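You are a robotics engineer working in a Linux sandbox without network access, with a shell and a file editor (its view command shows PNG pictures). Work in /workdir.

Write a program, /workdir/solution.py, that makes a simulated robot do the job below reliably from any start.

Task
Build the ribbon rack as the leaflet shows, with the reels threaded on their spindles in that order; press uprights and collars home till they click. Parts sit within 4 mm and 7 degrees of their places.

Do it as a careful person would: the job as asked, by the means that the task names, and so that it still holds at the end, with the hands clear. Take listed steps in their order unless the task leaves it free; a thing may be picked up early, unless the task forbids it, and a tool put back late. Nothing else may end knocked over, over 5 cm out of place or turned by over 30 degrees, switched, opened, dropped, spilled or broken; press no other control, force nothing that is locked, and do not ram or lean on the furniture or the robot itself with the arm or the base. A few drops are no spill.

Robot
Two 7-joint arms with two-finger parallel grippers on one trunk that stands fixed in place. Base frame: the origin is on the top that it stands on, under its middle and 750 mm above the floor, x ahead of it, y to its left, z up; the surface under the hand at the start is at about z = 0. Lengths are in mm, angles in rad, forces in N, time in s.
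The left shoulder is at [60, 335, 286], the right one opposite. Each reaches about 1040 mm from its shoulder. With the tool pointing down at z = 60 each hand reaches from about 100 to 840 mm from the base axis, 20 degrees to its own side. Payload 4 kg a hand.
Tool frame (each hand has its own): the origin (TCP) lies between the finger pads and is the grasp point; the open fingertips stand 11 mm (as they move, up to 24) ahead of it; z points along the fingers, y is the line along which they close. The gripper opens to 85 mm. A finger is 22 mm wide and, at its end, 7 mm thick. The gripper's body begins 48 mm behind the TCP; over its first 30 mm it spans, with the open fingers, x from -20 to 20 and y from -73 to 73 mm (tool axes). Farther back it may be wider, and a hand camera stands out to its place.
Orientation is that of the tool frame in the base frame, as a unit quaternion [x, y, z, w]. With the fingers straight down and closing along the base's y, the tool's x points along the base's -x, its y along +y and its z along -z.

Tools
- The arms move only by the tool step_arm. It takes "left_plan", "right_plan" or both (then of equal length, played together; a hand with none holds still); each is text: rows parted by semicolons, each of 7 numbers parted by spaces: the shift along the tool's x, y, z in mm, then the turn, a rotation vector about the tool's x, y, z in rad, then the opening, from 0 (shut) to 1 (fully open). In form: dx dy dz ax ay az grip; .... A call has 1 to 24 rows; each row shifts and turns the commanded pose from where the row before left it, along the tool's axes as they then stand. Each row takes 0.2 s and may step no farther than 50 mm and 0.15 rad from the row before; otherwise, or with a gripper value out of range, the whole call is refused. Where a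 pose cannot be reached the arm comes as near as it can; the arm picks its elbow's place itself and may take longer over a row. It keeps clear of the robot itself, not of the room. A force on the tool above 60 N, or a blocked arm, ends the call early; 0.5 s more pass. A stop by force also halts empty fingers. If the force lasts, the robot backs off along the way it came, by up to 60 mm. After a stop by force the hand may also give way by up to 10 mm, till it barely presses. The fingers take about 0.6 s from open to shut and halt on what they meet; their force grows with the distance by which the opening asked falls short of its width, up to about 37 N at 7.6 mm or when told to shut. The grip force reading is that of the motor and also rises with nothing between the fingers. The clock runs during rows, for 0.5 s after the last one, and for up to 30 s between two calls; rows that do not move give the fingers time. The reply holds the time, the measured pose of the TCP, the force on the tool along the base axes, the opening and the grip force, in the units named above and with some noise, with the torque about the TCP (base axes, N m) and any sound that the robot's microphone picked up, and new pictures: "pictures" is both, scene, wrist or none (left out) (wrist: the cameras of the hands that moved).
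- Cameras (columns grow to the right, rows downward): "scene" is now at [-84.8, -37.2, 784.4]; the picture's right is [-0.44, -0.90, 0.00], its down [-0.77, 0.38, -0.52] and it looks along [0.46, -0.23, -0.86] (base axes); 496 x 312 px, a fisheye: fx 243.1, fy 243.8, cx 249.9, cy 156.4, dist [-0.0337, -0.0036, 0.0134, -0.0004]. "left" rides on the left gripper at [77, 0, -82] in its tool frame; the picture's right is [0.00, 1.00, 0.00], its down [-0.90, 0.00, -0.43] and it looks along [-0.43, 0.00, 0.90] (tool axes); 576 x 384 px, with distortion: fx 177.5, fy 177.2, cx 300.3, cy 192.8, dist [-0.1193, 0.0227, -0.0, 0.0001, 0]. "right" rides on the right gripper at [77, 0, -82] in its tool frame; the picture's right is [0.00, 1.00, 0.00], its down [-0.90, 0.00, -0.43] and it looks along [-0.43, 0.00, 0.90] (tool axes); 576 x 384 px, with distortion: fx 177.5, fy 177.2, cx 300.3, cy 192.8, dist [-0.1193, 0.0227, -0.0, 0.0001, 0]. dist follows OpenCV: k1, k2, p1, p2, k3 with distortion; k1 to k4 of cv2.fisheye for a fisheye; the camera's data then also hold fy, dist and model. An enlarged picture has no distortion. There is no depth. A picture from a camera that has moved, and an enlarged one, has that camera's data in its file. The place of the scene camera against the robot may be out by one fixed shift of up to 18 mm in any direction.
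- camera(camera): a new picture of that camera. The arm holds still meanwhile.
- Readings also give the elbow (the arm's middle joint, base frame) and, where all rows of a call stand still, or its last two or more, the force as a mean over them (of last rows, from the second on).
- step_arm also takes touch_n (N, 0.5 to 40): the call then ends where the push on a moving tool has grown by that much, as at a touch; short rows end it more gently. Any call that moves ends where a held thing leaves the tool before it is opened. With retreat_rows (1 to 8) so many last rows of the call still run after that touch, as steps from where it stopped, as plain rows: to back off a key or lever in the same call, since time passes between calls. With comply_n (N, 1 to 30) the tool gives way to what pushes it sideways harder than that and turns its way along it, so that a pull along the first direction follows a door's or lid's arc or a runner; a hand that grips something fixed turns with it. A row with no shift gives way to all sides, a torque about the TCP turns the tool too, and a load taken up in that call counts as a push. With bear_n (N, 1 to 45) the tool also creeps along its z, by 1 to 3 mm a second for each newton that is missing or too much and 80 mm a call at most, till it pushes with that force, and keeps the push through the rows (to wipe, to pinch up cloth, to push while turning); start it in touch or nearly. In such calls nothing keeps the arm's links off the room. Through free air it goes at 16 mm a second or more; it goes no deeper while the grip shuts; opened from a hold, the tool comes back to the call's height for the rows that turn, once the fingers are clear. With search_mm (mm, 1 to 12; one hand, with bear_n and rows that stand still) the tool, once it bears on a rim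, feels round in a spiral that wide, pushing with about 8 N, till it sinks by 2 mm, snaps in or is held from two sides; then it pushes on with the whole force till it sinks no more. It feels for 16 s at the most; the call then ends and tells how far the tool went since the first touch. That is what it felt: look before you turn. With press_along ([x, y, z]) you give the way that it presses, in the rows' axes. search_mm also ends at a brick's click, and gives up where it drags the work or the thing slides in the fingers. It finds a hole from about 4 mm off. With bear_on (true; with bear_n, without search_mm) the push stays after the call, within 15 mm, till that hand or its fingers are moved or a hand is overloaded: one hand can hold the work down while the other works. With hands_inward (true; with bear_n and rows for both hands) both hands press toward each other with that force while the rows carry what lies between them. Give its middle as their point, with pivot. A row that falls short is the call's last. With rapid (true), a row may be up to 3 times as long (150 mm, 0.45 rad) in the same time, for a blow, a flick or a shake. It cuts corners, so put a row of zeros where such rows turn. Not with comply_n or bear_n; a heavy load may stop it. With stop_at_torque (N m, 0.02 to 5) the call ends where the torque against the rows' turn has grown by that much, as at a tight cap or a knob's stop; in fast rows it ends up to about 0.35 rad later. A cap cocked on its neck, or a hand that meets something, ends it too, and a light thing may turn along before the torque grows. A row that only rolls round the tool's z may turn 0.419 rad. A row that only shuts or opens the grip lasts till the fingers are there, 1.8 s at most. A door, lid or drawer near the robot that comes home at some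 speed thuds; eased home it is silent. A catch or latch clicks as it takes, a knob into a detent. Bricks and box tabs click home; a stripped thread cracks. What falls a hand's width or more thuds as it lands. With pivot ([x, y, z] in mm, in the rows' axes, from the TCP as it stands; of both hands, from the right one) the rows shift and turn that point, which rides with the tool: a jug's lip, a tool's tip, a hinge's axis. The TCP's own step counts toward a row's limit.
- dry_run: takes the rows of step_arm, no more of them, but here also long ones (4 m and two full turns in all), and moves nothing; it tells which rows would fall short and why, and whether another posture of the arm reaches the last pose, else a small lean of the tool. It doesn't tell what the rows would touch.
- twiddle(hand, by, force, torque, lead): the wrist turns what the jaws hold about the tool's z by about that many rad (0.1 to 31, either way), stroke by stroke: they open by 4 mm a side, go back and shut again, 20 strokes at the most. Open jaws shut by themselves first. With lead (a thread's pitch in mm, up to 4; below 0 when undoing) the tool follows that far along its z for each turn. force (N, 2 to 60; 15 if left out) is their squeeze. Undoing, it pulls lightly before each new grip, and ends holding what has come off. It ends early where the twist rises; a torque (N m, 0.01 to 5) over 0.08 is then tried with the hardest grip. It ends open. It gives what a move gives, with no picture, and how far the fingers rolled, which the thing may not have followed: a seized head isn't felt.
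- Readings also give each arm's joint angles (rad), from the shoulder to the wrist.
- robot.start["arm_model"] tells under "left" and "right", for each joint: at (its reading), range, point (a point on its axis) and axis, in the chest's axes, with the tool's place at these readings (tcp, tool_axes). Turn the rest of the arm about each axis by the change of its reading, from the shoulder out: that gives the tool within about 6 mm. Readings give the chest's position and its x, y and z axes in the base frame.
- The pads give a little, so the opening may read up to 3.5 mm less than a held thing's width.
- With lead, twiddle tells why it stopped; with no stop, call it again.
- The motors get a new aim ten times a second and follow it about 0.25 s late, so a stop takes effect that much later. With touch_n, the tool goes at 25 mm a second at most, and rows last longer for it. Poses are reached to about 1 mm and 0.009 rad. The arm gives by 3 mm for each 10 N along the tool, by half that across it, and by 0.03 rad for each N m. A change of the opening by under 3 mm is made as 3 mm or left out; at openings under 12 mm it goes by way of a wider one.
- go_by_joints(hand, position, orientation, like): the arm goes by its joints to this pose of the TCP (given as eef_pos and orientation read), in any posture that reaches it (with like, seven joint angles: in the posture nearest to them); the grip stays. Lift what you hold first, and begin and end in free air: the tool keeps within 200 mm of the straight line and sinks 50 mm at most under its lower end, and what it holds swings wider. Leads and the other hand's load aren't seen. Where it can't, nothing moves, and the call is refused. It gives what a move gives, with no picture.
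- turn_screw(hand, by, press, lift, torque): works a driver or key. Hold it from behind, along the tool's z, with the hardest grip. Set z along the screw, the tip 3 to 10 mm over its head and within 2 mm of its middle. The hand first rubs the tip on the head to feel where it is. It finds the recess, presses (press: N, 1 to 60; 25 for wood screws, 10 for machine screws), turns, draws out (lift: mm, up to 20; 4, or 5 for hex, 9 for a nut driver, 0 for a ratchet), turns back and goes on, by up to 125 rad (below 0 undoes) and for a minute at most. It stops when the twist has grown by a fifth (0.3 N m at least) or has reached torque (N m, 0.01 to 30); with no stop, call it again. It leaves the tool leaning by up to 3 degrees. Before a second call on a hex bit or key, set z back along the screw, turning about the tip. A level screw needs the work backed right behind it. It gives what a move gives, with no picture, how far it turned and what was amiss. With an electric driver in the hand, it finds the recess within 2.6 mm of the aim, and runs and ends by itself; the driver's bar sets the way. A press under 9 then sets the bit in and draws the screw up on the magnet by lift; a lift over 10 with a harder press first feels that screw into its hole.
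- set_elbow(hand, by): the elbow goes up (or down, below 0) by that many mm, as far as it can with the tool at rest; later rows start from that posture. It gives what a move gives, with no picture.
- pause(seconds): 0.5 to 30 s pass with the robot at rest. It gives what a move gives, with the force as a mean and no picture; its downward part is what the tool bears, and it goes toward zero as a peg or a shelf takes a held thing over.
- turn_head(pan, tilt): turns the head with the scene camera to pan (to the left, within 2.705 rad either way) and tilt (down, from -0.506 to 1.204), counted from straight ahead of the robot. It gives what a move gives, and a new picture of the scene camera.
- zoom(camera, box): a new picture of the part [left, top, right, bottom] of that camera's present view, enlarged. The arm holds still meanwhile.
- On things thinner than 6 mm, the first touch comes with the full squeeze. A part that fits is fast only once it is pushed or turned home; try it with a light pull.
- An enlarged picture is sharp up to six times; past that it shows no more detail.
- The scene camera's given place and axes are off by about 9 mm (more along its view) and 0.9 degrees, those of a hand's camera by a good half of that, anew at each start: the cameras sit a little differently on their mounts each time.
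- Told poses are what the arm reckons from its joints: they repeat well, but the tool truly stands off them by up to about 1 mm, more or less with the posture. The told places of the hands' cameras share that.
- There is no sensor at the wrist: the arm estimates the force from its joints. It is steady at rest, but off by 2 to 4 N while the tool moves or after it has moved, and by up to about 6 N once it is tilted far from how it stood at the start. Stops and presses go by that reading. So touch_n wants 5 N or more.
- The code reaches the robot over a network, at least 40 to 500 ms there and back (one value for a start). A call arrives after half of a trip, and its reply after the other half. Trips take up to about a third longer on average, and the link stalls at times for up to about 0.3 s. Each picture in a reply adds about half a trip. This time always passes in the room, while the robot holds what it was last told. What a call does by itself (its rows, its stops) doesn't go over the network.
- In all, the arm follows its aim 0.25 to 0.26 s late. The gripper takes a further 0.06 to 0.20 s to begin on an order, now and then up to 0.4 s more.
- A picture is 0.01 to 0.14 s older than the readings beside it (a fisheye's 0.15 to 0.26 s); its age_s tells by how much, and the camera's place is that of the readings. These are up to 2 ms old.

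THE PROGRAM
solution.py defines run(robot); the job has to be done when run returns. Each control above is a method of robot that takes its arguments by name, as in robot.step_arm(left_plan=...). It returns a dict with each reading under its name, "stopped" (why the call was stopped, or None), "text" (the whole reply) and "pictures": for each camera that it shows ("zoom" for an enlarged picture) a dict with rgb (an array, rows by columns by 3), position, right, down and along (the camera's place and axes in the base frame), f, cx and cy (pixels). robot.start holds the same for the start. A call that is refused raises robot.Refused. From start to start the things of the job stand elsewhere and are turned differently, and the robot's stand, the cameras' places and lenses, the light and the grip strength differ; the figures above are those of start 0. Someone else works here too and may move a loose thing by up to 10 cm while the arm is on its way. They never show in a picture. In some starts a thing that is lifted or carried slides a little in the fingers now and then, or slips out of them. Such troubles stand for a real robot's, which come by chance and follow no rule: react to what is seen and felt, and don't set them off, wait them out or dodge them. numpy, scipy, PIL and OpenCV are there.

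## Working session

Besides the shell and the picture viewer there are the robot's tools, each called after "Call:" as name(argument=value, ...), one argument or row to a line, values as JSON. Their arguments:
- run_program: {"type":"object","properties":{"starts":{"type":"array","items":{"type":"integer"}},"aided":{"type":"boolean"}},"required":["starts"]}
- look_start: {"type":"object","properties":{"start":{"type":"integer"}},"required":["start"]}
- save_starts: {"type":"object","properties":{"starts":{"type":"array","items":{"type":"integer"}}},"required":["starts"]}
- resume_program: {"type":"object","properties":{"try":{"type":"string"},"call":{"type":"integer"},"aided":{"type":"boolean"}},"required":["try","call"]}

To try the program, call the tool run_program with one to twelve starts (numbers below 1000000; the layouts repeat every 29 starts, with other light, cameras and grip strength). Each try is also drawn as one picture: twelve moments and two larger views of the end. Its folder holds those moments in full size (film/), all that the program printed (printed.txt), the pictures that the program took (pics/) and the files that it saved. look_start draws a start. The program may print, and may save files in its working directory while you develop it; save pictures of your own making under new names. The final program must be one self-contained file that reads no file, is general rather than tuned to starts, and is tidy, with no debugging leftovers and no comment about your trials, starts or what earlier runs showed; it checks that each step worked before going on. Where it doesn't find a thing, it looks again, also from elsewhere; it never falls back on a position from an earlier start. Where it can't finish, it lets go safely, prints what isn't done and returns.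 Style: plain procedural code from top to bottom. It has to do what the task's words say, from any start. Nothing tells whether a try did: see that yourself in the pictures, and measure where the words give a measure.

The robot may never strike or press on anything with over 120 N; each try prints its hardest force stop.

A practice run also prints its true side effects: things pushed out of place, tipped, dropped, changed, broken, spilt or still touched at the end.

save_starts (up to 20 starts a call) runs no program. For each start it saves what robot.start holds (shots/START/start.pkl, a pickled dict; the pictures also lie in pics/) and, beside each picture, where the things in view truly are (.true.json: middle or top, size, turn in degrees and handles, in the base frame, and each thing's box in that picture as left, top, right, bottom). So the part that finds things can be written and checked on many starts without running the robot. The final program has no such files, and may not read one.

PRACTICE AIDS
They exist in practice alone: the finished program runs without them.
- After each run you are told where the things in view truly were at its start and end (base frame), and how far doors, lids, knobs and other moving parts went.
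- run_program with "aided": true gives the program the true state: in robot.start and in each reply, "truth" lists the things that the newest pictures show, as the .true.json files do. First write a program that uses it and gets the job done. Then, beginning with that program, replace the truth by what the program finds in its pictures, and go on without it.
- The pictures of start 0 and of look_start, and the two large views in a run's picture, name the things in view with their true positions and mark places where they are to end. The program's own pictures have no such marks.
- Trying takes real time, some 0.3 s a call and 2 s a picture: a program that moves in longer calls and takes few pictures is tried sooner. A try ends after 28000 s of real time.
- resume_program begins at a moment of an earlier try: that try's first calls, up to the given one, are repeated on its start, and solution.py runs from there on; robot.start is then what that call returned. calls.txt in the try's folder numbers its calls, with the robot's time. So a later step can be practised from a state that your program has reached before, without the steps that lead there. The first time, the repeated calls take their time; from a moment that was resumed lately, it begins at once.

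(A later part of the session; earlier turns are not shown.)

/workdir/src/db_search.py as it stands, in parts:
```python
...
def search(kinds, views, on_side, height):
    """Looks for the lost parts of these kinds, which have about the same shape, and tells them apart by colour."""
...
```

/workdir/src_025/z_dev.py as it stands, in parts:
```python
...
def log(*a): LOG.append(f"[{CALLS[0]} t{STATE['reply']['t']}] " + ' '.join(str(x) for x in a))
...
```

Call:
run_program(
  starts=[53,66,41,42,43,44,45,46,47,48,34,36],
)

```text
start 53: the program ran to its end; ended at 1185 s after 621 calls; force stops 0; side effects: none; picture: runs/026_start53/film.png
truly, at the start (base frame, mm): ribbon rack base middle [482.0, -68.0, 12.0], turned -95.0 degrees; reel spindle middle [480.0, -275.0, 84.0], turned 90.0 degrees; narrow ribbon reel middle [394.0, 204.0, 14.0], turned -158.0 degrees; narrow ribbon reel middle [681.0, 291.0, 15.0], turned 22.0 degrees; narrow ribbon reel middle [540.0, 124.0, 18.0], turned 90.0 degrees; narrow ribbon reel middle [454.0, 296.0, 18.0], turned 90.0 degrees; narrow ribbon reel middle [626.0, 210.0, 18.0], turned 90.0 degrees; reel spindle middle [480.0, -215.0, 84.0], turned 90.0 degrees; wide ribbon reel middle [408.0, 101.0, 19.0], turned -122.0 degrees; wide ribbon reel middle [583.0, 288.0, 21.0], turned 119.0 degrees; wide ribbon reel middle [636.0, -18.0, 13.0], turned 80.0 degrees; wide ribbon reel middle [540.0, 210.0, 21.0], turned 90.0 degrees; guide bar middle [598.0, -366.0, 14.0], turned -80.0 degrees; rack upright middle [483.0, -405.0, 69.0], turned 90.0 degrees; rack upright middle [483.0, -345.0, 69.0], turned 90.0 degrees; spindle collar middle [663.0, -320.0, 13.0], turned 61.0 degrees
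truly, at the end (base frame, mm): ribbon rack base middle [483.0, -68.0, 12.0], turned -95.0 degrees; reel spindle middle [534.0, -72.0, 119.0], turned 175.0 degrees; narrow ribbon reel middle [537.0, -28.0, 118.0], turned -5.0 degrees; narrow ribbon reel middle [536.0, -50.0, 118.0], turned 176.0 degrees; narrow ribbon reel middle [534.0, -70.0, 118.0], turned 176.0 degrees; narrow ribbon reel middle [532.0, -90.0, 118.0], turned 176.0 degrees; narrow ribbon reel middle [530.0, -110.0, 118.0], turned 175.0 degrees; reel spindle middle [472.0, -66.0, 69.0], turned 175.0 degrees; wide ribbon reel middle [475.0, -26.0, 68.0], turned 175.0 degrees; wide ribbon reel middle [473.0, -52.0, 68.0], turned 175.0 degrees; wide ribbon reel middle [471.0, -77.0, 68.0], turned -5.0 degrees; wide ribbon reel middle [468.0, -102.0, 68.0], turned -5.0 degrees; guide bar middle [425.0, -64.0, 50.0], turned -95.0 degrees; rack upright middle [489.0, -2.0, 72.0], turned -95.0 degrees; rack upright middle [478.0, -134.0, 72.0], turned -95.0 degrees; spindle collar middle [467.0, -120.0, 69.0], turned -5.0 degrees
Looking again: the upright 2 slipped out.
Looking again: the teal is not where it was.
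Looking again: the bar slipped out.
Looking again: the bar is not where it was.
The rack is built.
cpu 125

start 66: the program ran to its end; ended at 1049 s after 532 calls; force stops 0; side effects: none; picture: runs/026_start66/film.png
truly, at the start (base frame, mm): ribbon rack base middle [536.0, -64.0, 12.0], turned -169.0 degrees; reel spindle middle [594.0, -390.0, 14.0], turned -160.0 degrees; narrow ribbon reel middle [396.0, 197.0, 15.0], turned -90.0 degrees; narrow ribbon reel middle [626.0, 296.0, 18.0], turned 90.0 degrees; narrow ribbon reel middle [540.0, 124.0, 18.0], turned 90.0 degrees; narrow ribbon reel middle [454.0, 296.0, 18.0], turned 90.0 degrees; narrow ribbon reel middle [688.0, 199.0, 14.0], turned 106.0 degrees; reel spindle middle [480.0, -215.0, 84.0], turned 90.0 degrees; wide ribbon reel middle [398.0, 91.0, 17.0], turned -75.0 degrees; wide ribbon reel middle [540.0, 296.0, 21.0], turned 90.0 degrees; wide ribbon reel middle [705.0, -96.0, 13.0], turned 12.0 degrees; wide ribbon reel middle [547.0, 199.0, 21.0], turned -74.0 degrees; guide bar middle [442.0, -457.0, 8.0], turned 167.0 degrees; rack upright middle [483.0, -405.0, 69.0], turned 90.0 degrees; rack upright middle [483.0, -345.0, 69.0], turned 90.0 degrees; spindle collar middle [692.0, -398.0, 9.0], turned 72.0 degrees
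truly, at the end (base frame, mm): ribbon rack base middle [538.0, -65.0, 12.0], turned -169.0 degrees; reel spindle middle [536.0, -54.0, 69.0], turned -79.0 degrees; narrow ribbon reel middle [590.0, -108.0, 118.0], turned 101.0 degrees; narrow ribbon reel middle [569.0, -111.0, 118.0], turned 101.0 degrees; narrow ribbon reel middle [549.0, -115.0, 118.0], turned 101.0 degrees; narrow ribbon reel middle [529.0, -119.0, 118.0], turned 101.0 degrees; narrow ribbon reel middle [509.0, -123.0, 118.0], turned 101.0 degrees; reel spindle middle [547.0, -116.0, 119.0], turned 101.0 degrees; wide ribbon reel middle [576.0, -47.0, 68.0], turned 101.0 degrees; wide ribbon reel middle [551.0, -51.0, 68.0], turned -79.0 degrees; wide ribbon reel middle [526.0, -56.0, 68.0], turned 101.0 degrees; wide ribbon reel middle [500.0, -61.0, 68.0], turned 100.0 degrees; guide bar middle [527.0, -8.0, 50.0], turned -169.0 degrees; rack upright middle [603.0, -53.0, 72.0], turned -169.0 degrees; rack upright middle [473.0, -78.0, 72.0], turned -169.0 degrees; spindle collar middle [483.0, -64.0, 69.0], turned -79.0 degrees
The rack is built.
cpu 87

start 41: the program ran to its end; ended at 956 s after 507 calls; force stops 0; side effects: none; picture: runs/026_start41/film.png
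truly, at the start (base frame, mm): ribbon rack base middle [458.0, -66.0, 12.0], turned 93.0 degrees; reel spindle middle [695.0, -340.0, 15.0], turned 116.0 degrees; narrow ribbon reel middle [454.0, 210.0, 18.0], turned 90.0 degrees; narrow ribbon reel middle [626.0, 296.0, 18.0], turned 90.0 degrees; narrow ribbon reel middle [540.0, 124.0, 18.0], turned 90.0 degrees; narrow ribbon reel middle [420.0, 292.0, 18.0], turned -178.0 degrees; narrow ribbon reel middle [676.0, 218.0, 16.0], turned 82.0 degrees; reel spindle middle [480.0, -215.0, 84.0], turned 90.0 degrees; wide ribbon reel middle [454.0, 124.0, 21.0], turned 90.0 degrees; wide ribbon reel middle [540.0, 296.0, 21.0], turned 90.0 degrees; wide ribbon reel middle [635.0, 14.0, 13.0], turned 99.0 degrees; wide ribbon reel middle [540.0, 210.0, 21.0], turned 90.0 degrees; guide bar middle [581.0, -407.0, 19.0], turned 143.0 degrees; rack upright middle [483.0, -405.0, 69.0], turned 90.0 degrees; rack upright middle [483.0, -345.0, 69.0], turned 90.0 degrees; spindle collar middle [596.0, -302.0, 13.0], turned -120.0 degrees
truly, at the end (base frame, mm): ribbon rack base middle [457.0, -66.0, 12.0], turned 94.0 degrees; reel spindle middle [468.0, -66.0, 69.0], turned -176.0 degrees; narrow ribbon reel middle [409.0, -113.0, 118.0], turned -176.0 degrees; narrow ribbon reel middle [408.0, -92.0, 118.0], turned 4.0 degrees; narrow ribbon reel middle [406.0, -72.0, 118.0], turned 4.0 degrees; narrow ribbon reel middle [405.0, -52.0, 118.0], turned -176.0 degrees; narrow ribbon reel middle [403.0, -32.0, 118.0], turned -176.0 degrees; reel spindle middle [406.0, -70.0, 119.0], turned -176.0 degrees; wide ribbon reel middle [471.0, -107.0, 68.0], turned 4.0 degrees; wide ribbon reel middle [469.0, -81.0, 68.0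], turned 4.0 degrees; wide ribbon reel middle [467.0, -56.0, 68.0], turned 4.0 degrees; wide ribbon reel middle [465.0, -30.0, 68.0], turned 4.0 degrees; guide bar middle [515.0, -62.0, 50.0], turned 94.0 degrees; rack upright middle [461.0, -132.0, 72.0], turned 94.0 degrees; rack upright middle [452.0, 0.0, 72.0], turned 94.0 degrees; spindle collar middle [402.0, -17.0, 119.0], turned -176.0 degrees
The rack is built.
cpu 94

start 42: the program ran to its end; ended at 1155 s after 571 calls; force stops 0; side effects: none; picture: runs/026_start42/film.png
truly, at the start (base frame, mm): ribbon rack base middle [524.0, -63.0, 12.0], turned 91.0 degrees; reel spindle middle [626.0, -377.0, 19.0], turned 35.0 degrees; narrow ribbon reel middle [398.0, 207.0, 15.0], turned 1.0 degrees; narrow ribbon reel middle [626.0, 296.0, 18.0], turned 90.0 degrees; narrow ribbon reel middle [540.0, 124.0, 18.0], turned 90.0 degrees; narrow ribbon reel middle [388.0, 291.0, 10.0], turned -169.0 degrees; narrow ribbon reel middle [708.0, 269.0, 10.0], turned -75.0 degrees; reel spindle middle [480.0, -215.0, 84.0], turned 90.0 degrees; wide ribbon reel middle [388.0, 119.0, 16.0], turned -48.0 degrees; wide ribbon reel middle [540.0, 296.0, 21.0], turned 90.0 degrees; wide ribbon reel middle [619.0, 92.0, 21.0], turned -67.0 degrees; wide ribbon reel middle [538.0, 222.0, 21.0], turned -158.0 degrees; guide bar middle [608.0, -447.0, 12.0], turned -10.0 degrees; rack upright middle [483.0, -405.0, 69.0], turned 90.0 degrees; rack upright middle [483.0, -345.0, 69.0], turned 90.0 degrees; spindle collar middle [613.0, -296.0, 13.0], turned -115.0 degrees
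truly, at the end (base frame, mm): ribbon rack base middle [521.0, -62.0, 12.0], turned 91.0 degrees; reel spindle middle [532.0, -63.0, 69.0], turned -179.0 degrees; narrow ribbon reel middle [471.0, -106.0, 118.0], turned 1.0 degrees; narrow ribbon reel middle [471.0, -84.0, 118.0], turned 1.0 degrees; narrow ribbon reel middle [471.0, -64.0, 118.0], turned 1.0 degrees; narrow ribbon reel middle [470.0, -44.0, 118.0], turned -179.0 degrees; narrow ribbon reel middle [470.0, -24.0, 118.0], turned 1.0 degrees; reel spindle middle [470.0, -62.0, 119.0], turned -179.0 degrees; wide ribbon reel middle [533.0, -103.0, 68.0], turned -179.0 degrees; wide ribbon reel middle [532.0, -77.0, 68.0], turned 2.0 degrees; wide ribbon reel middle [532.0, -52.0, 68.0], turned -179.0 degrees; wide ribbon reel middle [532.0, -27.0, 68.0], turned -179.0 degrees; guide bar middle [580.0, -63.0, 50.0], turned -89.0 degrees; rack upright middle [522.0, -128.0, 72.0], turned 91.0 degrees; rack upright middle [520.0, 4.0, 72.0], turned 91.0 degrees; spindle collar middle [531.0, -9.0, 69.0], turned -179.0 degrees
Looking again: the red is not where it was.
Looking again: the fingers missed the bar.
The rack is built.
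cpu 111

start 43: the program ran to its end; ended at 921 s after 468 calls; force stops 1, the hardest at 60 N; side effects: reel red on the floor; reel orange on the floor; reel yellow on the floor; reel green on the floor; ribbon rod1 on the floor; ribbon collar1 on the floor; picture: runs/026_start43/film.png
truly, at the start (base frame, mm): ribbon rack base middle [483.0, -33.0, 12.0], turned 88.0 degrees; reel spindle middle [426.0, -463.0, 20.0], turned 126.0 degrees; narrow ribbon reel middle [384.0, 205.0, 10.0], turned -108.0 degrees; narrow ribbon reel middle [626.0, 296.0, 18.0], turned 90.0 degrees; narrow ribbon reel middle [527.0, 139.0, 18.0], turned -98.0 degrees; narrow ribbon reel middle [454.0, 296.0, 18.0], turned 90.0 degrees; narrow ribbon reel middle [626.0, 210.0, 18.0], turned 90.0 degrees; reel spindle middle [480.0, -215.0, 84.0], turned 90.0 degrees; wide ribbon reel middle [454.0, 124.0, 21.0], turned 90.0 degrees; wide ribbon reel middle [540.0, 296.0, 21.0], turned 90.0 degrees; wide ribbon reel middle [678.0, -27.0, 13.0], turned 121.0 degrees; wide ribbon reel middle [540.0, 210.0, 21.0], turned 90.0 degrees; guide bar middle [652.0, -384.0, 13.0], turned 41.0 degrees; rack upright middle [483.0, -405.0, 69.0], turned 90.0 degrees; rack upright middle [483.0, -345.0, 69.0], turned 90.0 degrees; spindle collar middle [714.0, -370.0, 5.0], turned -172.0 degrees
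truly, at the end (base frame, mm): ribbon rack base middle [482.0, -33.0, 12.0], turned 88.0 degrees; reel spindle middle [428.0, -466.0, 20.0], turned 129.0 degrees; narrow ribbon reel middle [1206.0, 148.0, -721.0], turned -128.0 degrees; narrow ribbon reel middle [2207.0, 1570.0, -723.0], turned -157.0 degrees; narrow ribbon reel middle [1186.0, 156.0, -722.0], turned 62.0 degrees; narrow ribbon reel middle [1175.0, 175.0, -722.0], turned -165.0 degrees; narrow ribbon reel middle [108.0, 34.0, 10.0], turned 49.0 degrees; reel spindle middle [1177.0, 178.0, -712.0], turned -149.0 degrees; wide ribbon reel middle [454.0, 124.0, 21.0], turned 90.0 degrees; wide ribbon reel middle [540.0, 296.0, 21.0], turned 90.0 degrees; wide ribbon reel middle [678.0, -27.0, 13.0], turned 121.0 degrees; wide ribbon reel middle [540.0, 210.0, 21.0], turned 90.0 degrees; guide bar middle [653.0, -384.0, 13.0], turned 41.0 degrees; rack upright middle [479.0, -99.0, 72.0], turned 88.0 degrees; rack upright middle [484.0, 33.0, 72.0], turned 88.0 degrees; spindle collar middle [714.0, -370.0, 5.0], turned -172.0 degrees
Looking again: the upper roll slipped out.
Stopped, because the right hand was stopped: out of reach. Not done: threading and laying in the upper roll, threading and laying in the lower roll, laying in the bar, the last look.
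cpu 142

start 44: the program ran to its end; ended at 1076 s after 534 calls; force stops 0; side effects: none; picture: runs/026_start44/film.png
truly, at the start (base frame, mm): ribbon rack base middle [475.0, -39.0, 12.0], turned 97.0 degrees; reel spindle middle [597.0, -317.0, 19.0], turned -27.0 degrees; narrow ribbon reel middle [386.0, 225.0, 10.0], turned -148.0 degrees; narrow ribbon reel middle [632.0, 297.0, 18.0], turned 91.0 degrees; narrow ribbon reel middle [548.0, 124.0, 18.0], turned 91.0 degrees; narrow ribbon reel middle [417.0, 313.0, 17.0], turned -46.0 degrees; narrow ribbon reel middle [687.0, 214.0, 15.0], turned 140.0 degrees; reel spindle middle [480.0, -215.0, 84.0], turned 90.0 degrees; wide ribbon reel middle [407.0, 113.0, 18.0], turned -178.0 degrees; wide ribbon reel middle [546.0, 296.0, 21.0], turned 91.0 degrees; wide ribbon reel middle [633.0, -99.0, 13.0], turned -167.0 degrees; wide ribbon reel middle [594.0, 205.0, 21.0], turned 151.0 degrees; guide bar middle [709.0, -373.0, 8.0], turned -80.0 degrees; rack upright middle [483.0, -405.0, 69.0], turned 90.0 degrees; rack upright middle [483.0, -345.0, 69.0], turned 90.0 degrees; spindle collar middle [618.0, -416.0, 13.0], turned -86.0 degrees
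truly, at the end (base frame, mm): ribbon rack base middle [473.0, -39.0, 12.0], turned 98.0 degrees; reel spindle middle [484.0, -38.0, 69.0], turned -172.0 degrees; narrow ribbon reel middle [428.0, -88.0, 118.0], turned -174.0 degrees; narrow ribbon reel middle [425.0, -68.0, 118.0], turned -146.0 degrees; narrow ribbon reel middle [422.0, -47.0, 118.0], turned -172.0 degrees; narrow ribbon reel middle [420.0, -27.0, 118.0], turned 8.0 degrees; narrow ribbon reel middle [417.0, -7.0, 118.0], turned -172.0 degrees; reel spindle middle [422.0, -46.0, 119.0], turned 8.0 degrees; wide ribbon reel middle [490.0, -79.0, 68.0], turned -172.0 degrees; wide ribbon reel middle [487.0, -54.0, 68.0], turned 8.0 degrees; wide ribbon reel middle [483.0, -28.0, 68.0], turned 8.0 degrees; wide ribbon reel middle [479.0, -2.0, 68.0], turned 8.0 degrees; guide bar middle [531.0, -32.0, 50.0], turned -82.0 degrees; rack upright middle [481.0, -104.0, 72.0], turned 98.0 degrees; rack upright middle [463.0, 27.0, 72.0], turned 98.0 degrees; spindle collar middle [415.0, 8.0, 119.0], turned -172.0 degrees
Looking again: the teal is not where it was.
The rack is built.
cpu 96

start 45: the program ran to its end; ended at 1193 s after 617 calls; force stops 0; side effects: none; picture: runs/026_start45/film.png
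truly, at the start (base frame, mm): ribbon rack base middle [512.0, -29.0, 12.0], turned 91.0 degrees; reel spindle middle [480.0, -275.0, 84.0], turned 90.0 degrees; narrow ribbon reel middle [454.0, 210.0, 18.0], turned 90.0 degrees; narrow ribbon reel middle [626.0, 296.0, 18.0], turned 90.0 degrees; narrow ribbon reel middle [540.0, 124.0, 18.0], turned 90.0 degrees; narrow ribbon reel middle [454.0, 296.0, 18.0], turned 90.0 degrees; narrow ribbon reel middle [625.0, 190.0, 18.0], turned -69.0 degrees; reel spindle middle [510.0, -215.0, 29.0], turned -133.0 degrees; wide ribbon reel middle [376.0, 257.0, 13.0], turned -144.0 degrees; wide ribbon reel middle [540.0, 296.0, 21.0], turned 90.0 degrees; wide ribbon reel middle [664.0, -31.0, 13.0], turned 178.0 degrees; wide ribbon reel middle [540.0, 210.0, 21.0], turned 90.0 degrees; guide bar middle [676.0, -360.0, 12.0], turned -55.0 degrees; rack upright middle [483.0, -405.0, 69.0], turned 90.0 degrees; rack upright middle [483.0, -345.0, 69.0], turned 90.0 degrees; spindle collar middle [604.0, -437.0, 12.0], turned -174.0 degrees
truly, at the end (base frame, mm): ribbon rack base middle [512.0, -29.0, 12.0], turned 91.0 degrees; reel spindle middle [460.0, -28.0, 119.0], turned 1.0 degrees; narrow ribbon reel middle [461.0, -72.0, 118.0], turned 1.0 degrees; narrow ribbon reel middle [461.0, -51.0, 118.0], turned 1.0 degrees; narrow ribbon reel middle [460.0, -30.0, 118.0], turned 1.0 degrees; narrow ribbon reel middle [460.0, -10.0, 118.0], turned 1.0 degrees; narrow ribbon reel middle [460.0, 10.0, 118.0], turned 1.0 degrees; reel spindle middle [522.0, -28.0, 69.0], turned -179.0 degrees; wide ribbon reel middle [523.0, -69.0, 68.0], turned -179.0 degrees; wide ribbon reel middle [522.0, -44.0, 68.0], turned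 1.0 degrees; wide ribbon reel middle [523.0, -18.0, 68.0], turned 1.0 degrees; wide ribbon reel middle [522.0, 8.0, 68.0], turned 1.0 degrees; guide bar middle [570.0, -29.0, 50.0], turned -89.0 degrees; rack upright middle [512.0, -95.0, 72.0], turned 91.0 degrees; rack upright middle [510.0, 37.0, 72.0], turned 91.0 degrees; spindle collar middle [522.0, 26.0, 69.0], turned 1.0 degrees
Looking again: the teal slipped out.
Looking again: the bar slipped out.
The rack is built.
cpu 124

start 46: the program ran to its end; ended at 1086 s after 527 calls; force stops 0; side effects: none; picture: runs/026_start46/film.png
truly, at the start (base frame, mm): ribbon rack base middle [524.0, -58.0, 12.0], turned 88.0 degrees; reel spindle middle [591.0, -373.0, 18.0], turned 14.0 degrees; narrow ribbon reel middle [454.0, 210.0, 18.0], turned 90.0 degrees; narrow ribbon reel middle [684.0, 308.0, 15.0], turned 36.0 degrees; narrow ribbon reel middle [540.0, 124.0, 18.0], turned 90.0 degrees; narrow ribbon reel middle [411.0, 281.0, 17.0], turned -178.0 degrees; narrow ribbon reel middle [626.0, 210.0, 18.0], turned 90.0 degrees; reel spindle middle [480.0, -215.0, 84.0], turned 90.0 degrees; wide ribbon reel middle [454.0, 124.0, 21.0], turned 90.0 degrees; wide ribbon reel middle [540.0, 296.0, 21.0], turned 90.0 degrees; wide ribbon reel middle [669.0, 22.0, 13.0], turned 24.0 degrees; wide ribbon reel middle [540.0, 210.0, 21.0], turned 90.0 degrees; guide bar middle [650.0, -310.0, 24.0], turned 90.0 degrees; rack upright middle [483.0, -405.0, 69.0], turned 90.0 degrees; rack upright middle [483.0, -345.0, 69.0], turned 90.0 degrees; spindle collar middle [703.0, -383.0, 5.0], turned -14.0 degrees
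truly, at the end (base frame, mm): ribbon rack base middle [522.0, -58.0, 12.0], turned 88.0 degrees; reel spindle middle [534.0, -59.0, 69.0], turned -3.0 degrees; narrow ribbon reel middle [469.0, -99.0, 118.0], turned -2.0 degrees; narrow ribbon reel middle [469.0, -78.0, 118.0], turned -3.0 degrees; narrow ribbon reel middle [470.0, -57.0, 118.0], turned -2.0 degrees; narrow ribbon reel middle [471.0, -37.0, 118.0], turned 177.0 degrees; narrow ribbon reel middle [472.0, -17.0, 118.0], turned -3.0 degrees; reel spindle middle [470.0, -55.0, 119.0], turned -2.0 degrees; wide ribbon reel middle [532.0, -100.0, 68.0], turned -3.0 degrees; wide ribbon reel middle [533.0, -74.0, 68.0], turned -2.0 degrees; wide ribbon reel middle [534.0, -49.0, 68.0], turned 177.0 degrees; wide ribbon reel middle [535.0, -23.0, 68.0], turned -3.0 degrees; guide bar middle [580.0, -60.0, 50.0], turned 88.0 degrees; rack upright middle [519.0, -124.0, 72.0], turned 88.0 degrees; rack upright middle [524.0, 8.0, 72.0], turned 87.0 degrees; spindle collar middle [472.0, -2.0, 119.0], turned -2.0 degrees
The rack is built.
cpu 102

start 47: the program ran to its end; ended at 1091 s after 644 calls; force stops 0; side effects: none; picture: runs/026_start47/film.png
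truly, at the start (base frame, mm): ribbon rack base middle [581.0, -54.0, 12.0], turned -175.0 degrees; reel spindle middle [609.0, -331.0, 19.0], turned 148.0 degrees; narrow ribbon reel middle [454.0, 210.0, 18.0], turned 90.0 degrees; narrow ribbon reel middle [626.0, 296.0, 18.0], turned 90.0 degrees; narrow ribbon reel middle [540.0, 124.0, 18.0], turned 90.0 degrees; narrow ribbon reel middle [405.0, 290.0, 16.0], turned 56.0 degrees; narrow ribbon reel middle [711.0, 271.0, 10.0], turned -42.0 degrees; reel spindle middle [505.0, -220.0, 30.0], turned 24.0 degrees; wide ribbon reel middle [390.0, 114.0, 17.0], turned -130.0 degrees; wide ribbon reel middle [497.0, 286.0, 21.0], turned 152.0 degrees; wide ribbon reel middle [661.0, 103.0, 21.0], turned -178.0 degrees; wide ribbon reel middle [540.0, 210.0, 21.0], turned 90.0 degrees; guide bar middle [689.0, -354.0, 12.0], turned 117.0 degrees; rack upright middle [483.0, -405.0, 69.0], turned 90.0 degrees; rack upright middle [483.0, -345.0, 69.0], turned 90.0 degrees; spindle collar middle [570.0, -280.0, 13.0], turned 90.0 degrees
truly, at the end (base frame, mm): ribbon rack base middle [581.0, -54.0, 12.0], turned -174.0 degrees; reel spindle middle [579.0, -43.0, 69.0], turned -84.0 degrees; narrow ribbon reel middle [629.0, -101.0, 118.0], turned 96.0 degrees; narrow ribbon reel middle [608.0, -104.0, 118.0], turned 96.0 degrees; narrow ribbon reel middle [587.0, -106.0, 118.0], turned 96.0 degrees; narrow ribbon reel middle [568.0, -108.0, 118.0], turned 96.0 degrees; narrow ribbon reel middle [547.0, -110.0, 118.0], turned 96.0 degrees; reel spindle middle [586.0, -106.0, 119.0], turned 96.0 degrees; wide ribbon reel middle [620.0, -39.0, 68.0], turned 96.0 degrees; wide ribbon reel middle [593.0, -41.0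, 68.0], turned -84.0 degrees; wide ribbon reel middle [568.0, -44.0, 68.0], turned -84.0 degrees; wide ribbon reel middle [543.0, -47.0, 68.0], turned -84.0 degrees; guide bar middle [573.0, 3.0, 50.0], turned 6.0 degrees; rack upright middle [647.0, -47.0, 72.0], turned -174.0 degrees; rack upright middle [516.0, -61.0, 72.0], turned -174.0 degrees; spindle collar middle [532.0, -112.0, 119.0], turned 96.0 degrees
Looking again: the spindle 2 is not where it was.
The rack is built.
cpu 104

start 48: the program ran to its end; ended at 952 s after 520 calls; force stops 0; side effects: none; picture: runs/026_start48/film.png
truly, at the start (base frame, mm): ribbon rack base middle [490.0, -53.0, 12.0], turned 100.0 degrees; reel spindle middle [448.0, -459.0, 14.0], turned 112.0 degrees; narrow ribbon reel middle [395.0, 201.0, 15.0], turned 96.0 degrees; narrow ribbon reel middle [679.0, 299.0, 15.0], turned -9.0 degrees; narrow ribbon reel middle [540.0, 124.0, 18.0], turned 90.0 degrees; narrow ribbon reel middle [467.0, 277.0, 18.0], turned 12.0 degrees; narrow ribbon reel middle [686.0, 211.0, 14.0], turned 102.0 degrees; reel spindle middle [480.0, -215.0, 84.0], turned 90.0 degrees; wide ribbon reel middle [454.0, 124.0, 21.0], turned 90.0 degrees; wide ribbon reel middle [564.0, 302.0, 21.0], turned -115.0 degrees; wide ribbon reel middle [675.0, 75.0, 18.0], turned 160.0 degrees; wide ribbon reel middle [598.0, 205.0, 21.0], turned 17.0 degrees; guide bar middle [625.0, -354.0, 16.0], turned 99.0 degrees; rack upright middle [483.0, -405.0, 69.0], turned 90.0 degrees; rack upright middle [483.0, -345.0, 69.0], turned 90.0 degrees; spindle collar middle [544.0, -281.0, 13.0], turned -141.0 degrees
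truly, at the end (base frame, mm): ribbon rack base middle [488.0, -53.0, 12.0], turned 99.0 degrees; narrow ribbon reel middle [444.0, -104.0, 118.0], turned -171.0 degrees; narrow ribbon reel middle [441.0, -84.0, 118.0], turned 9.0 degrees; narrow ribbon reel middle [437.0, -64.0, 118.0], turned -171.0 degrees; narrow ribbon reel middle [433.0, -44.0, 118.0], turned 9.0 degrees; narrow ribbon reel middle [430.0, -23.0, 118.0], turned -170.0 degrees; reel spindle middle [437.0, -61.0, 119.0], turned 9.0 degrees; wide ribbon reel middle [506.0, -91.0, 68.0], turned 9.0 degrees; wide ribbon reel middle [502.0, -66.0, 68.0], turned -169.0 degrees; wide ribbon reel middle [498.0, -40.0, 68.0], turned 9.0 degrees; wide ribbon reel middle [493.0, -15.0, 68.0], turned 9.0 degrees; guide bar middle [545.0, -44.0, 50.0], turned 99.0 degrees; rack upright middle [498.0, -118.0, 72.0], turned 100.0 degrees; rack upright middle [477.0, 12.0, 72.0], turned 99.0 degrees; spindle collar middle [490.0, 2.0, 69.0], turned -170.0 degrees; spindle collar middle [428.0, -8.0, 119.0], turned 9.0 degrees
The rack is built.
cpu 93

start 34: the program ran to its end; ended at 1184 s after 595 calls; force stops 0; side effects: none; picture: runs/026_start34/film.png
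truly, at the start (base frame, mm): ribbon rack base middle [527.0, -53.0, 12.0], turned 95.0 degrees; reel spindle middle [548.0, -268.0, 19.0], turned -164.0 degrees; narrow ribbon reel middle [444.0, 200.0, 18.0], turned 166.0 degrees; narrow ribbon reel middle [708.0, 213.0, 10.0], turned 0.0 degrees; narrow ribbon reel middle [540.0, 124.0, 18.0], turned 90.0 degrees; narrow ribbon reel middle [454.0, 314.0, 18.0], turned -73.0 degrees; narrow ribbon reel middle [626.0, 210.0, 18.0], turned 90.0 degrees; reel spindle middle [480.0, -215.0, 84.0], turned 90.0 degrees; wide ribbon reel middle [450.0, 104.0, 21.0], turned 82.0 degrees; wide ribbon reel middle [582.0, 309.0, 21.0], turned 123.0 degrees; wide ribbon reel middle [675.0, -113.0, 13.0], turned -18.0 degrees; wide ribbon reel middle [540.0, 210.0, 21.0], turned 90.0 degrees; guide bar middle [690.0, -320.0, 8.0], turned -88.0 degrees; rack upright middle [483.0, -405.0, 69.0], turned 90.0 degrees; rack upright middle [483.0, -345.0, 69.0], turned 90.0 degrees; spindle collar middle [610.0, -417.0, 13.0], turned -9.0 degrees
truly, at the end (base frame, mm): ribbon rack base middle [525.0, -53.0, 12.0], turned 96.0 degrees; reel spindle middle [537.0, -52.0, 69.0], turned 6.0 degrees; narrow ribbon reel middle [478.0, -101.0, 118.0], turned -174.0 degrees; narrow ribbon reel middle [477.0, -80.0, 118.0], turned 6.0 degrees; narrow ribbon reel middle [475.0, -60.0, 118.0], turned -174.0 degrees; narrow ribbon reel middle [473.0, -40.0, 118.0], turned 6.0 degrees; narrow ribbon reel middle [470.0, -19.0, 118.0], turned -174.0 degrees; reel spindle middle [474.0, -58.0, 119.0], turned -174.0 degrees; wide ribbon reel middle [541.0, -93.0, 68.0], turned 6.0 degrees; wide ribbon reel middle [539.0, -67.0, 68.0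], turned 6.0 degrees; wide ribbon reel middle [536.0, -42.0, 68.0], turned -174.0 degrees; wide ribbon reel middle [533.0, -16.0, 68.0], turned 6.0 degrees; guide bar middle [583.0, -45.0, 50.0], turned -84.0 degrees; rack upright middle [531.0, -119.0, 72.0], turned 96.0 degrees; rack upright middle [518.0, 13.0, 72.0], turned 96.0 degrees; spindle collar middle [532.0, 1.0, 69.0], turned -174.0 degrees
Looking again: the rack is not where it was.
The rack is built.
cpu 167

start 36: the program ran to its end; ended at 1008 s after 478 calls; force stops 0; side effects: none; picture: runs/026_start36/film.png
truly, at the start (base frame, mm): ribbon rack base middle [467.0, -95.0, 12.0], turned 83.0 degrees; reel spindle middle [595.0, -422.0, 19.0], turned 33.0 degrees; narrow ribbon reel middle [454.0, 160.0, 18.0], turned 90.0 degrees; narrow ribbon reel middle [707.0, 254.0, 10.0], turned 139.0 degrees; narrow ribbon reel middle [540.0, 74.0, 18.0], turned 90.0 degrees; narrow ribbon reel middle [411.0, 249.0, 17.0], turned -47.0 degrees; narrow ribbon reel middle [705.0, 146.0, 10.0], turned 77.0 degrees; reel spindle middle [480.0, -265.0, 84.0], turned 90.0 degrees; wide ribbon reel middle [432.0, 74.0, 21.0], turned -126.0 degrees; wide ribbon reel middle [548.0, 258.0, 21.0], turned 37.0 degrees; wide ribbon reel middle [678.0, -178.0, 13.0], turned 172.0 degrees; wide ribbon reel middle [613.0, 152.0, 21.0], turned -114.0 degrees; guide bar middle [650.0, -360.0, 24.0], turned 90.0 degrees; rack upright middle [483.0, -455.0, 69.0], turned 90.0 degrees; rack upright middle [483.0, -395.0, 69.0], turned 90.0 degrees; spindle collar middle [704.0, -409.0, 5.0], turned -6.0 degrees
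truly, at the end (base frame, mm): ribbon rack base middle [466.0, -94.0, 12.0], turned 84.0 degrees; reel spindle middle [478.0, -94.0, 69.0], turned -7.0 degrees; narrow ribbon reel middle [410.0, -131.0, 118.0], turned 174.0 degrees; narrow ribbon reel middle [413.0, -110.0, 118.0], turned 174.0 degrees; narrow ribbon reel middle [415.0, -90.0, 118.0], turned 174.0 degrees; narrow ribbon reel middle [417.0, -70.0, 118.0], turned -6.0 degrees; narrow ribbon reel middle [419.0, -50.0, 118.0], turned -7.0 degrees; reel spindle middle [415.0, -88.0, 119.0], turned 174.0 degrees; wide ribbon reel middle [473.0, -135.0, 68.0], turned -7.0 degrees; wide ribbon reel middle [476.0, -110.0, 68.0], turned 173.0 degrees; wide ribbon reel middle [479.0, -84.0, 68.0], turned 172.0 degrees; wide ribbon reel middle [482.0, -59.0, 68.0], turned -7.0 degrees; guide bar middle [523.0, -101.0, 50.0], turned 84.0 degrees; rack upright middle [458.0, -159.0, 72.0], turned 84.0 degrees; rack upright middle [473.0, -28.0, 72.0], turned 84.0 degrees; spindle collar middle [484.0, -41.0, 69.0], turned -7.0 degrees
The rack is built.
cpu 77
```

```bash
cd /workdir; cat lg.sh; grep -n "TROUBLE\|heard\|stock\|grip case.*roll" runs/026_start43/log.txt | cut -c1-60,200-330 | tail -20; n=$(grep -n "upper roll slipped" runs/026_start43/log.txt | head -1 | cut -d: -f1); sed -n "$((n-12)),$((n+3))p" runs/026_start43/log.txt | sed 's/ q\[[^]]*\]//' | cut -c1-260
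```

```text
#!/bin/bash
# lg.sh run from to
cut -c1-330 runs/$1/log.txt | sed -e 's/ q\[[^]]*\]//' -e 's/the force on the tool changed by as much as was asked.*/TOUCH/' -e "s/, 'press_along.*}/}/" -e 's/step_arm //' -e 's/stopped in row/st/' -e 's/(\(left\|right\) hand)//' | awk -v a=$2 -v b=$3 '{n=$1; gsub(/\[/,"",n); if(n+0>=a && n+0<=b) print}'
120:[93 t208.9] stock 46 LOST [] {'upright 1': ([482.0, -345: ([454.0, 124.0, 21.0], 0), 'white': ([678.0, -27.0, 13.0], 0), 'teal': ([540.0, 210.0, 21.0], 0), 'pink': ([540.0, 296.0, 21.0], 
142:  113 step_arm right 3r  t244.8 p[466.8, 33.3, 92.4] e[-
178:  147 step_arm right 3r  t295.9 p[493.9, -98.0, 105.8] e
347:  308 step_arm right 3r  t586.1 p[481.9, -274.2, 166.1] 
350:[310 t588.0] grip case 97 upper roll right pitch 72 z 73
360:  319 step_arm right 21r  t605.6 p[477.8, -267.1, 212.7]hardest at 60 N stopped in row 8 (right hand): the force on the tool passed its limit at 60 N (the readings are from after the stop
361:[319 t605.6] TROUBLE the upper roll slipped out
362:  320 step_arm right 3r  t607.4 p[477.5, -266.8, 213.1] t at 60 N
502:[465 t908.2] TROUBLE the right hand was stopped: out of 
  310 step_arm right 2r  t588.0 p[481.1, -275.0, 195.8] e[ 0.   0.3 -0.1] F[-0.8, 0.0, -1.4] w12.0 
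[310 t588.0] grip case 97 upper roll right pitch 72 z 73 cpu 0.8
  311 step_arm right 3r  t590.8 p[481.1, -275.0, 195.5] e[ 0.   0.3 -0.4] F[-0.8, 0.0, -1.6] w66.4 
  312 step_arm right 19r  t595.3 p[497.1, -340.7, 102.7] e[-0.5  1.4 -0.6] F[-1.9, -2.1, -0.1] w66.4 
  313 step_arm right 1r  t596.1 p[498.4, -342.7, 103.4] e[ 0.8 -0.6  0.1] F[-3.2, 0.4, -1.7] w66.4 
[314 t596.1] fit 87 k98 c314 rest tray 0.88 d[ 1.3 -1.1  0. ] r[ 0.  -0.   0.5] at [ 540.5 -311.4   -0.4]
[314 t596.1] fit 88 k99 c314 rest upper roll 0.89 d[0.3 0.4 0. ] r[ 0.1 -0.3  0. ] at [ 481.1 -278.     8.6]
  315 step_arm right 2r  t597.3 p[490.6, -311.4, 92.5] e[ 0.2 -0.2  0.3] F[-2.2, -1.8, -2.4] w66.4 
  316 step_arm right 12r {'touch_n': 6.0} t600.3 p[482.1, -279.8, 81.5] e[ 0.3 -0.6  0.3] F[-2.2, -3.3, -2.1] w66.4 
  317 step_arm right 3r  t601.7 p[482.2, -280.0, 81.6] e[ 0.4 -0.8  0.4] F[-2.1, -3.0, -1.7] w53.2 
  318 step_arm right 6r  t603.5 p[482.5, -280.2, 111.6] e[ 0.7 -1.   0.4] F[-1.3, -3.3, -3.8] w53.2 
  319 step_arm right 21r  t605.6 p[477.8, -267.1, 212.7] e[  46.7 -234.9   53. ] F[-2.2, -1.5, -1.1] w40.4 heard: pop, thud, thud, thud stops so far: 1, the hardest at 60 N stopped in row 8 (right hand): the force on the tool passed its limit at 60 N (the read
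[319 t605.6] TROUBLE the upper roll slipped out
  320 step_arm right 3r  t607.4 p[477.5, -266.8, 213.1] e[-0.3  0.3  0.4] F[-1.1, -1.5, -2.1] w85.2 heard: thud, thud, thud, thud stops so far: 1, the hardest at 60 N
  321 step_arm right 14r  t610.8 p[309.0, -360.6, 344.5] e[-0.9  0.4 -0.5] F[1.2, 0.3, -1.8] w85.2 stops so far: 1, the hardest at 60 N
  324 step_arm right 8r  t613.3 p[509.6, -340.8, 344.8] e[-0.3  0.2 -0.2] F[-2.2, -0.5, 0.9] w85.2 stops so far: 1, the hardest at 60 N
```

View /workdir/runs/026_start43/film.png

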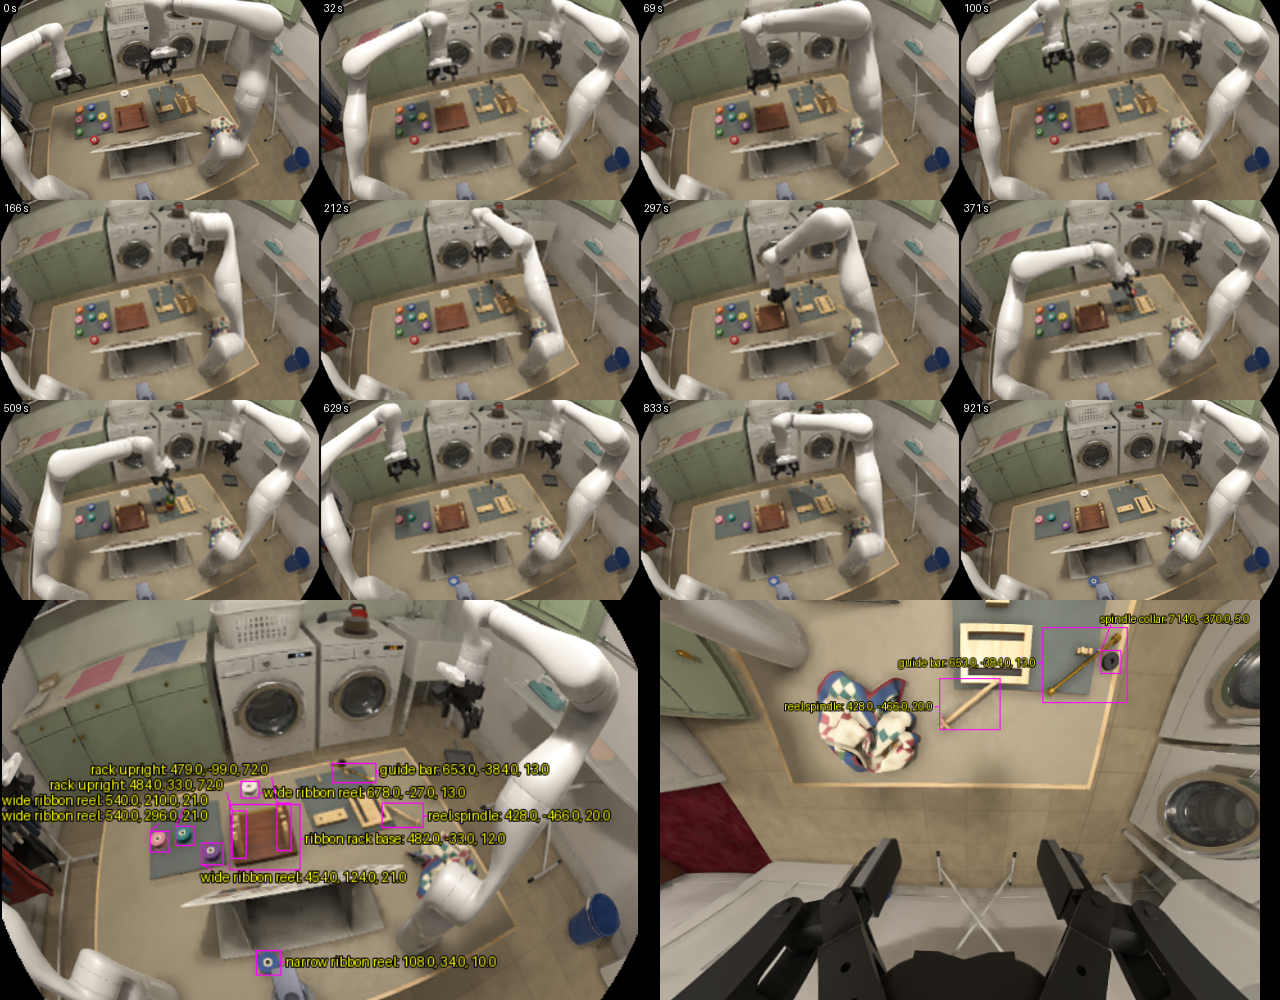

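```bash
cd /workdir; for f in runs/0{1,2}*_start*/log.txt; do if grep -q "roll slipped\| pop" $f && ! grep -q "TEST DROP" $f; then echo "== $f"; grep -B2 "roll slipped" $f | sed -e 's/ q\[[^]]*\]//' -e 's/step_arm //' | cut -c1-230; fi; done; echo; grep -c "slipped out" runs/02{2,4,6}_start*/log.txt | grep -v ":0" | tr '\n' ' '; echo; grep -h "slipped out" runs/02{2,4,6}_start*/log.txt | sed 's/.*TROUBLE the //' | sort | uniq -c | tr '\n' ';'
```

```text
== runs/019_start8/log.txt
  345 right 6r  t774.8 p[486.2, -283.4, 113.9] e[ 0.4 -0.1  0.2] F[1.8, 0.3, -1.6] w53.6 
  346 right 22r  t777.0 p[487.8, -278.4, 194.0] e[ -57.2 -187.8   25.9] F[1.1, -0.2, -0.5] w0.0 heard: thud stopped in row 5 (right hand): the held thing left the tool; the commanded pose is now the measured one
[346 t777.0] TROUBLE the upper roll slipped out
== runs/020_start0/log.txt
  493 right 6r  t1062.2 p[473.2, -35.3, 109.9] e[-1.2 -0.  -0.4] F[0.6, -1.1, -0.4] w53.1 
  494 right 1r  t1064.0 p[486.5, -35.6, 133.8] e[-1.2  0.5 -0.6] F[1.3, -1.5, 0.2] w0.0 stopped in row 1 (right hand): the held thing left the tool; the commanded pose is now the measured one
[494 t1064.0] TROUBLE the lower roll slipped out
== runs/020_start14/log.txt
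  438 left 6r  t822.5 p[484.8, -265.1, 117.3] e[-0.4  0.8  0.4] F[2.2, 1.1, -2.4] w54.0 
  439 left 18r  t824.5 p[486.2, -255.8, 157.8] e[ -14.3 -110.9    1. ] F[1.6, 0.7, -0.8] w28.0 stopped in row 4 (left hand): the held thing left the tool; the commanded pose is now the measured one
[439 t824.5] TROUBLE the lower roll slipped out
== runs/020_start9/log.txt
  588 left 3r  t1257.0 p[474.0, -324.1, 87.1] e[-0.5  0.3 -0.1] F[0.4, -2.4, 1.3] w53.6 
  589 left 6r  t1259.6 p[475.2, -324.9, 117.6] e[ 0.7 -0.5  0.4] F[0.5, -1.6, 4.1] w0.0 heard: pop, thud, thud, thud stopped in row 6 (left hand): the held thing left the tool; the commanded pose is now the measured one
[589 t1259.6] TROUBLE the lower roll slipped out
== runs/022_start7/log.txt
  282 right 6r  t564.7 p[480.4, -328.0, 110.9] e[-0.4  0.3  0.1] F[-1.3, -2.1, -1.1] w53.8 
  283 right 21r  t568.7 p[431.4, -151.3, 210.1] e[ 16.3 -59.6  50.3] F[-2.5, 0.5, 0.8] w0.0 heard: pop, thud, thud, thud, thud stopped in row 15 (right hand): the held thing left the tool; the commanded pose is now the measured on
[283 t568.7] TROUBLE the upper roll slipped out
== runs/026_start43/log.txt
  318 right 6r  t603.5 p[482.5, -280.2, 111.6] e[ 0.7 -1.   0.4] F[-1.3, -3.3, -3.8] w53.2 
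  319 right 21r  t605.6 p[477.8, -267.1, 212.7] e[  46.7 -234.9   53. ] F[-2.2, -1.5, -1.1] w40.4 heard: pop, thud, thud, thud stops so far: 1, the hardest at 60 N stopped in row 8 (right hand): the force on the tool passed its li
[319 t605.6] TROUBLE the upper roll slipped out

runs/022_start13/log.txt:1 runs/022_start5/log.txt:3 runs/022_start7/log.txt:1 runs/024_start21/log.txt:2 runs/026_start43/log.txt:1 runs/026_start45/log.txt:2 runs/026_start53/log.txt:2 
      4 bar slipped out;      2 purple slipped out;      1 red slipped out;      1 teal slipped out;      2 upper roll slipped out;      2 upright 2 slipped out;
```

```bash
cd /workdir; grep "held .* roll" runs/02{2,4,6}_start*/log.txt | python3 -c "
import sys,re,numpy as np
n=0
for l in sys.stdin:
    m=re.search(r'runs/(\S+)/log.*c(\d+) held (.* roll) ([\d.]+) d\[(.*?)\] r\[(.*?)\]',l); d=np.array(m[5].split(),float); r=np.array(m[6].split(),float); n+=1
    if np.linalg.norm(d)>5 or np.linalg.norm(r)>4: print(m[1],m[2],m[3],m[4],d,r)
print(n)
"; ./lg.sh 026_start43 455 470 | cut -c1-200
```

```text
022_start11 457 lower roll 0.88 [3.  0.1 2. ] [-3.9 -1.   1.3]
022_start11 461 lower roll 0.93 [-1.9 -1.  -5.2] [-1.6  4.1 -0.8]
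022_start13 501 lower roll 0.35 [ 6.8 60.7  7.8] [-14.4   0.2  22.1]
022_start14 283 upper roll 0.92 [  0.2  -1.1 -10.8] [ 3.9 -0.2  0.2]
022_start5 558 lower roll 0.49 [ 2.  59.6  6.9] [-13.6  -0.6  20.8]
022_start6 298 upper roll 0.91 [-2.1  1.  -8.4] [-0.  -2.3 -1. ]
022_start6 444 lower roll 0.84 [-0.9  6.7 -7.3] [ 1.7 -2.1 -2.3]
022_start9 348 upper roll 0.92 [ 0.7 -1.9 -6.6] [1.  1.2 0. ]
024_start20 305 upper roll 0.92 [-0.  -2.3 -6. ] [ 2.6  1.1 -0.2]
024_start20 485 lower roll 0.92 [-6.7 -0.3 -8.6] [ 2.9  3.5 -2.4]
024_start22 324 upper roll 0.88 [  0.2  -2.4 -11.2] [ 4.   1.6 -0.2]
024_start22 327 upper roll 0.88 [-0.8  1.9  8.1] [-3.1  1.1 -0.2]
024_start22 486 lower roll 0.82 [-11.3 -15.3 -12.4] [ 5.6  1.8 -4. ]
024_start22 490 lower roll 0.93 [-8.1  6.   7.6] [ 0.5  5.1 -4.5]
024_start22 530 lower roll 0.87 [ 3.5 -0.2  3.3] [-4.3  0.4  4.1]
024_start26 301 upper roll 0.91 [ 0.3 -2.6 -5.7] [ 1.3 -0.5  0.2]
024_start28 325 upper roll 0.88 [-0.7 -2.5 -9.7] [ 3.5 -0.3 -0.5]
024_start30 420 upper roll 0.93 [-2.5 -0.6 -8.8] [ 2.4  0.6 -2.2]
024_start30 649 lower roll 0.93 [-4.6 -1.7 -7.8] [ 2.9  1.2 -1.5]
024_start32 299 upper roll 0.88 [ 3.1 -1.4 -4.8] [ 3.4 -0.2  0.1]
024_start32 462 lower roll 0.94 [ 2.9 -1.  -4.2] [-1.6  0.9  1.3]
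026_start34 493 lower roll 0.47 [ 2.  60.6  6.1] [-21.8  -4.2  12.6]
026_start34 498 lower roll 0.37 [ 3.7 56.1 -9.3] [-24.3  -1.6  -2. ]
026_start36 278 upper roll 0.90 [-0.  -2.3 -6.3] [ 1.3  0.6 -0. ]
026_start41 314 upper roll 0.91 [ 1.1 -0.6 -5.4] [1.7 2.6 0.2]
026_start42 483 lower roll 0.98 [-3.3 -2.  -5.5] [ 1.4  0.5 -1.3]
026_start45 301 upper roll 0.91 [  0.4  -1.8 -10.8] [ 3.5  1.8 -0.1]
026_start45 305 upper roll 0.92 [-0.2  0.7  7.4] [-3.   0.5  0.1]
026_start45 501 lower roll 0.96 [-0.7 -1.6 -6.8] [ 2.9  2.5 -0. ]
026_start46 306 upper roll 0.88 [ 0.1 -2.3 -9.7] [ 3.   1.5 -0.3]
026_start47 437 upper roll 0.94 [ 2.5  0.1 -5.8] [0.8 1.6 0.1]
80
  455 right 4r  t892.5 p[245.3, -544.1, 224.6] e[-1.  -0.5 -0.4] F[-0.7, -0.7, -0.6] w85.2 stops so far: 1, the hardest at 60 N
  457 right 5r  t894.2 p[325.7, -458.3, 225.5] e[-0.6  0.3  0.5] F[-2.4, -2.2, -2.4] w85.2 stops so far: 1, the hardest at 60 N
  459 right 5r  t896.7 p[246.6, -373.8, 225.1] e[ 0.3 -0.2  0.1] F[-0.5, -1.6, -1.0] w85.2 stops so far: 1, the hardest at 60 N
[460 t896.7] fit 128 k139 c460 fallen blue blue 0.47 d[0. 0. 0.] r[0. 0. 0.] at [ 233.5 -471.3    6.5]
  461 right 11r  t903.9 p[121.0, -520.0, 225.4] e[0.3 0.7 0.4] F[-0.3, -1.6, 0.1] w85.2 stops so far: 1, the hardest at 60 N
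  463 right 5r  t906.5 p[195.8, -436.2, 254.8] e[-0.1 -0.5 -0.2] F[-1.9, -1.4, -0.6] w85.2 stops so far: 1, the hardest at 60 N
  465 right 5r  t908.2 p[133.5, -374.4, 276.0] e[ 22.3 -23.7  -9. ] F[1.8, -0.6, 0.2] w85.2 stops so far: 1, the hardest at 60 N
[465 t908.2] TROUBLE the right hand was stopped: out of reach
  466 right 19r  t912.6 p[292.0, -470.0, 310.9] e[ 1.1 -0.3 -0.5] F[-1.4, -0.5, 0.4] w85.2 stops so far: 1, the hardest at 60 N
  467 right 18r  t916.8 p[440.4, -560.1, 345.4] e[ 0.4 -0.1  0.4] F[-1.7, 0.1, 0.0] w85.2 stops so far: 1, the hardest at 60 N
  468 go_by_joints right 1r  t921.2 p[440.2, -560.5, 345.3] e[ 0.2 -0.5  0.3] F[-1.6, -2.2, -0.7] w85.2 stops so far: 1, the hardest at 60 N
```

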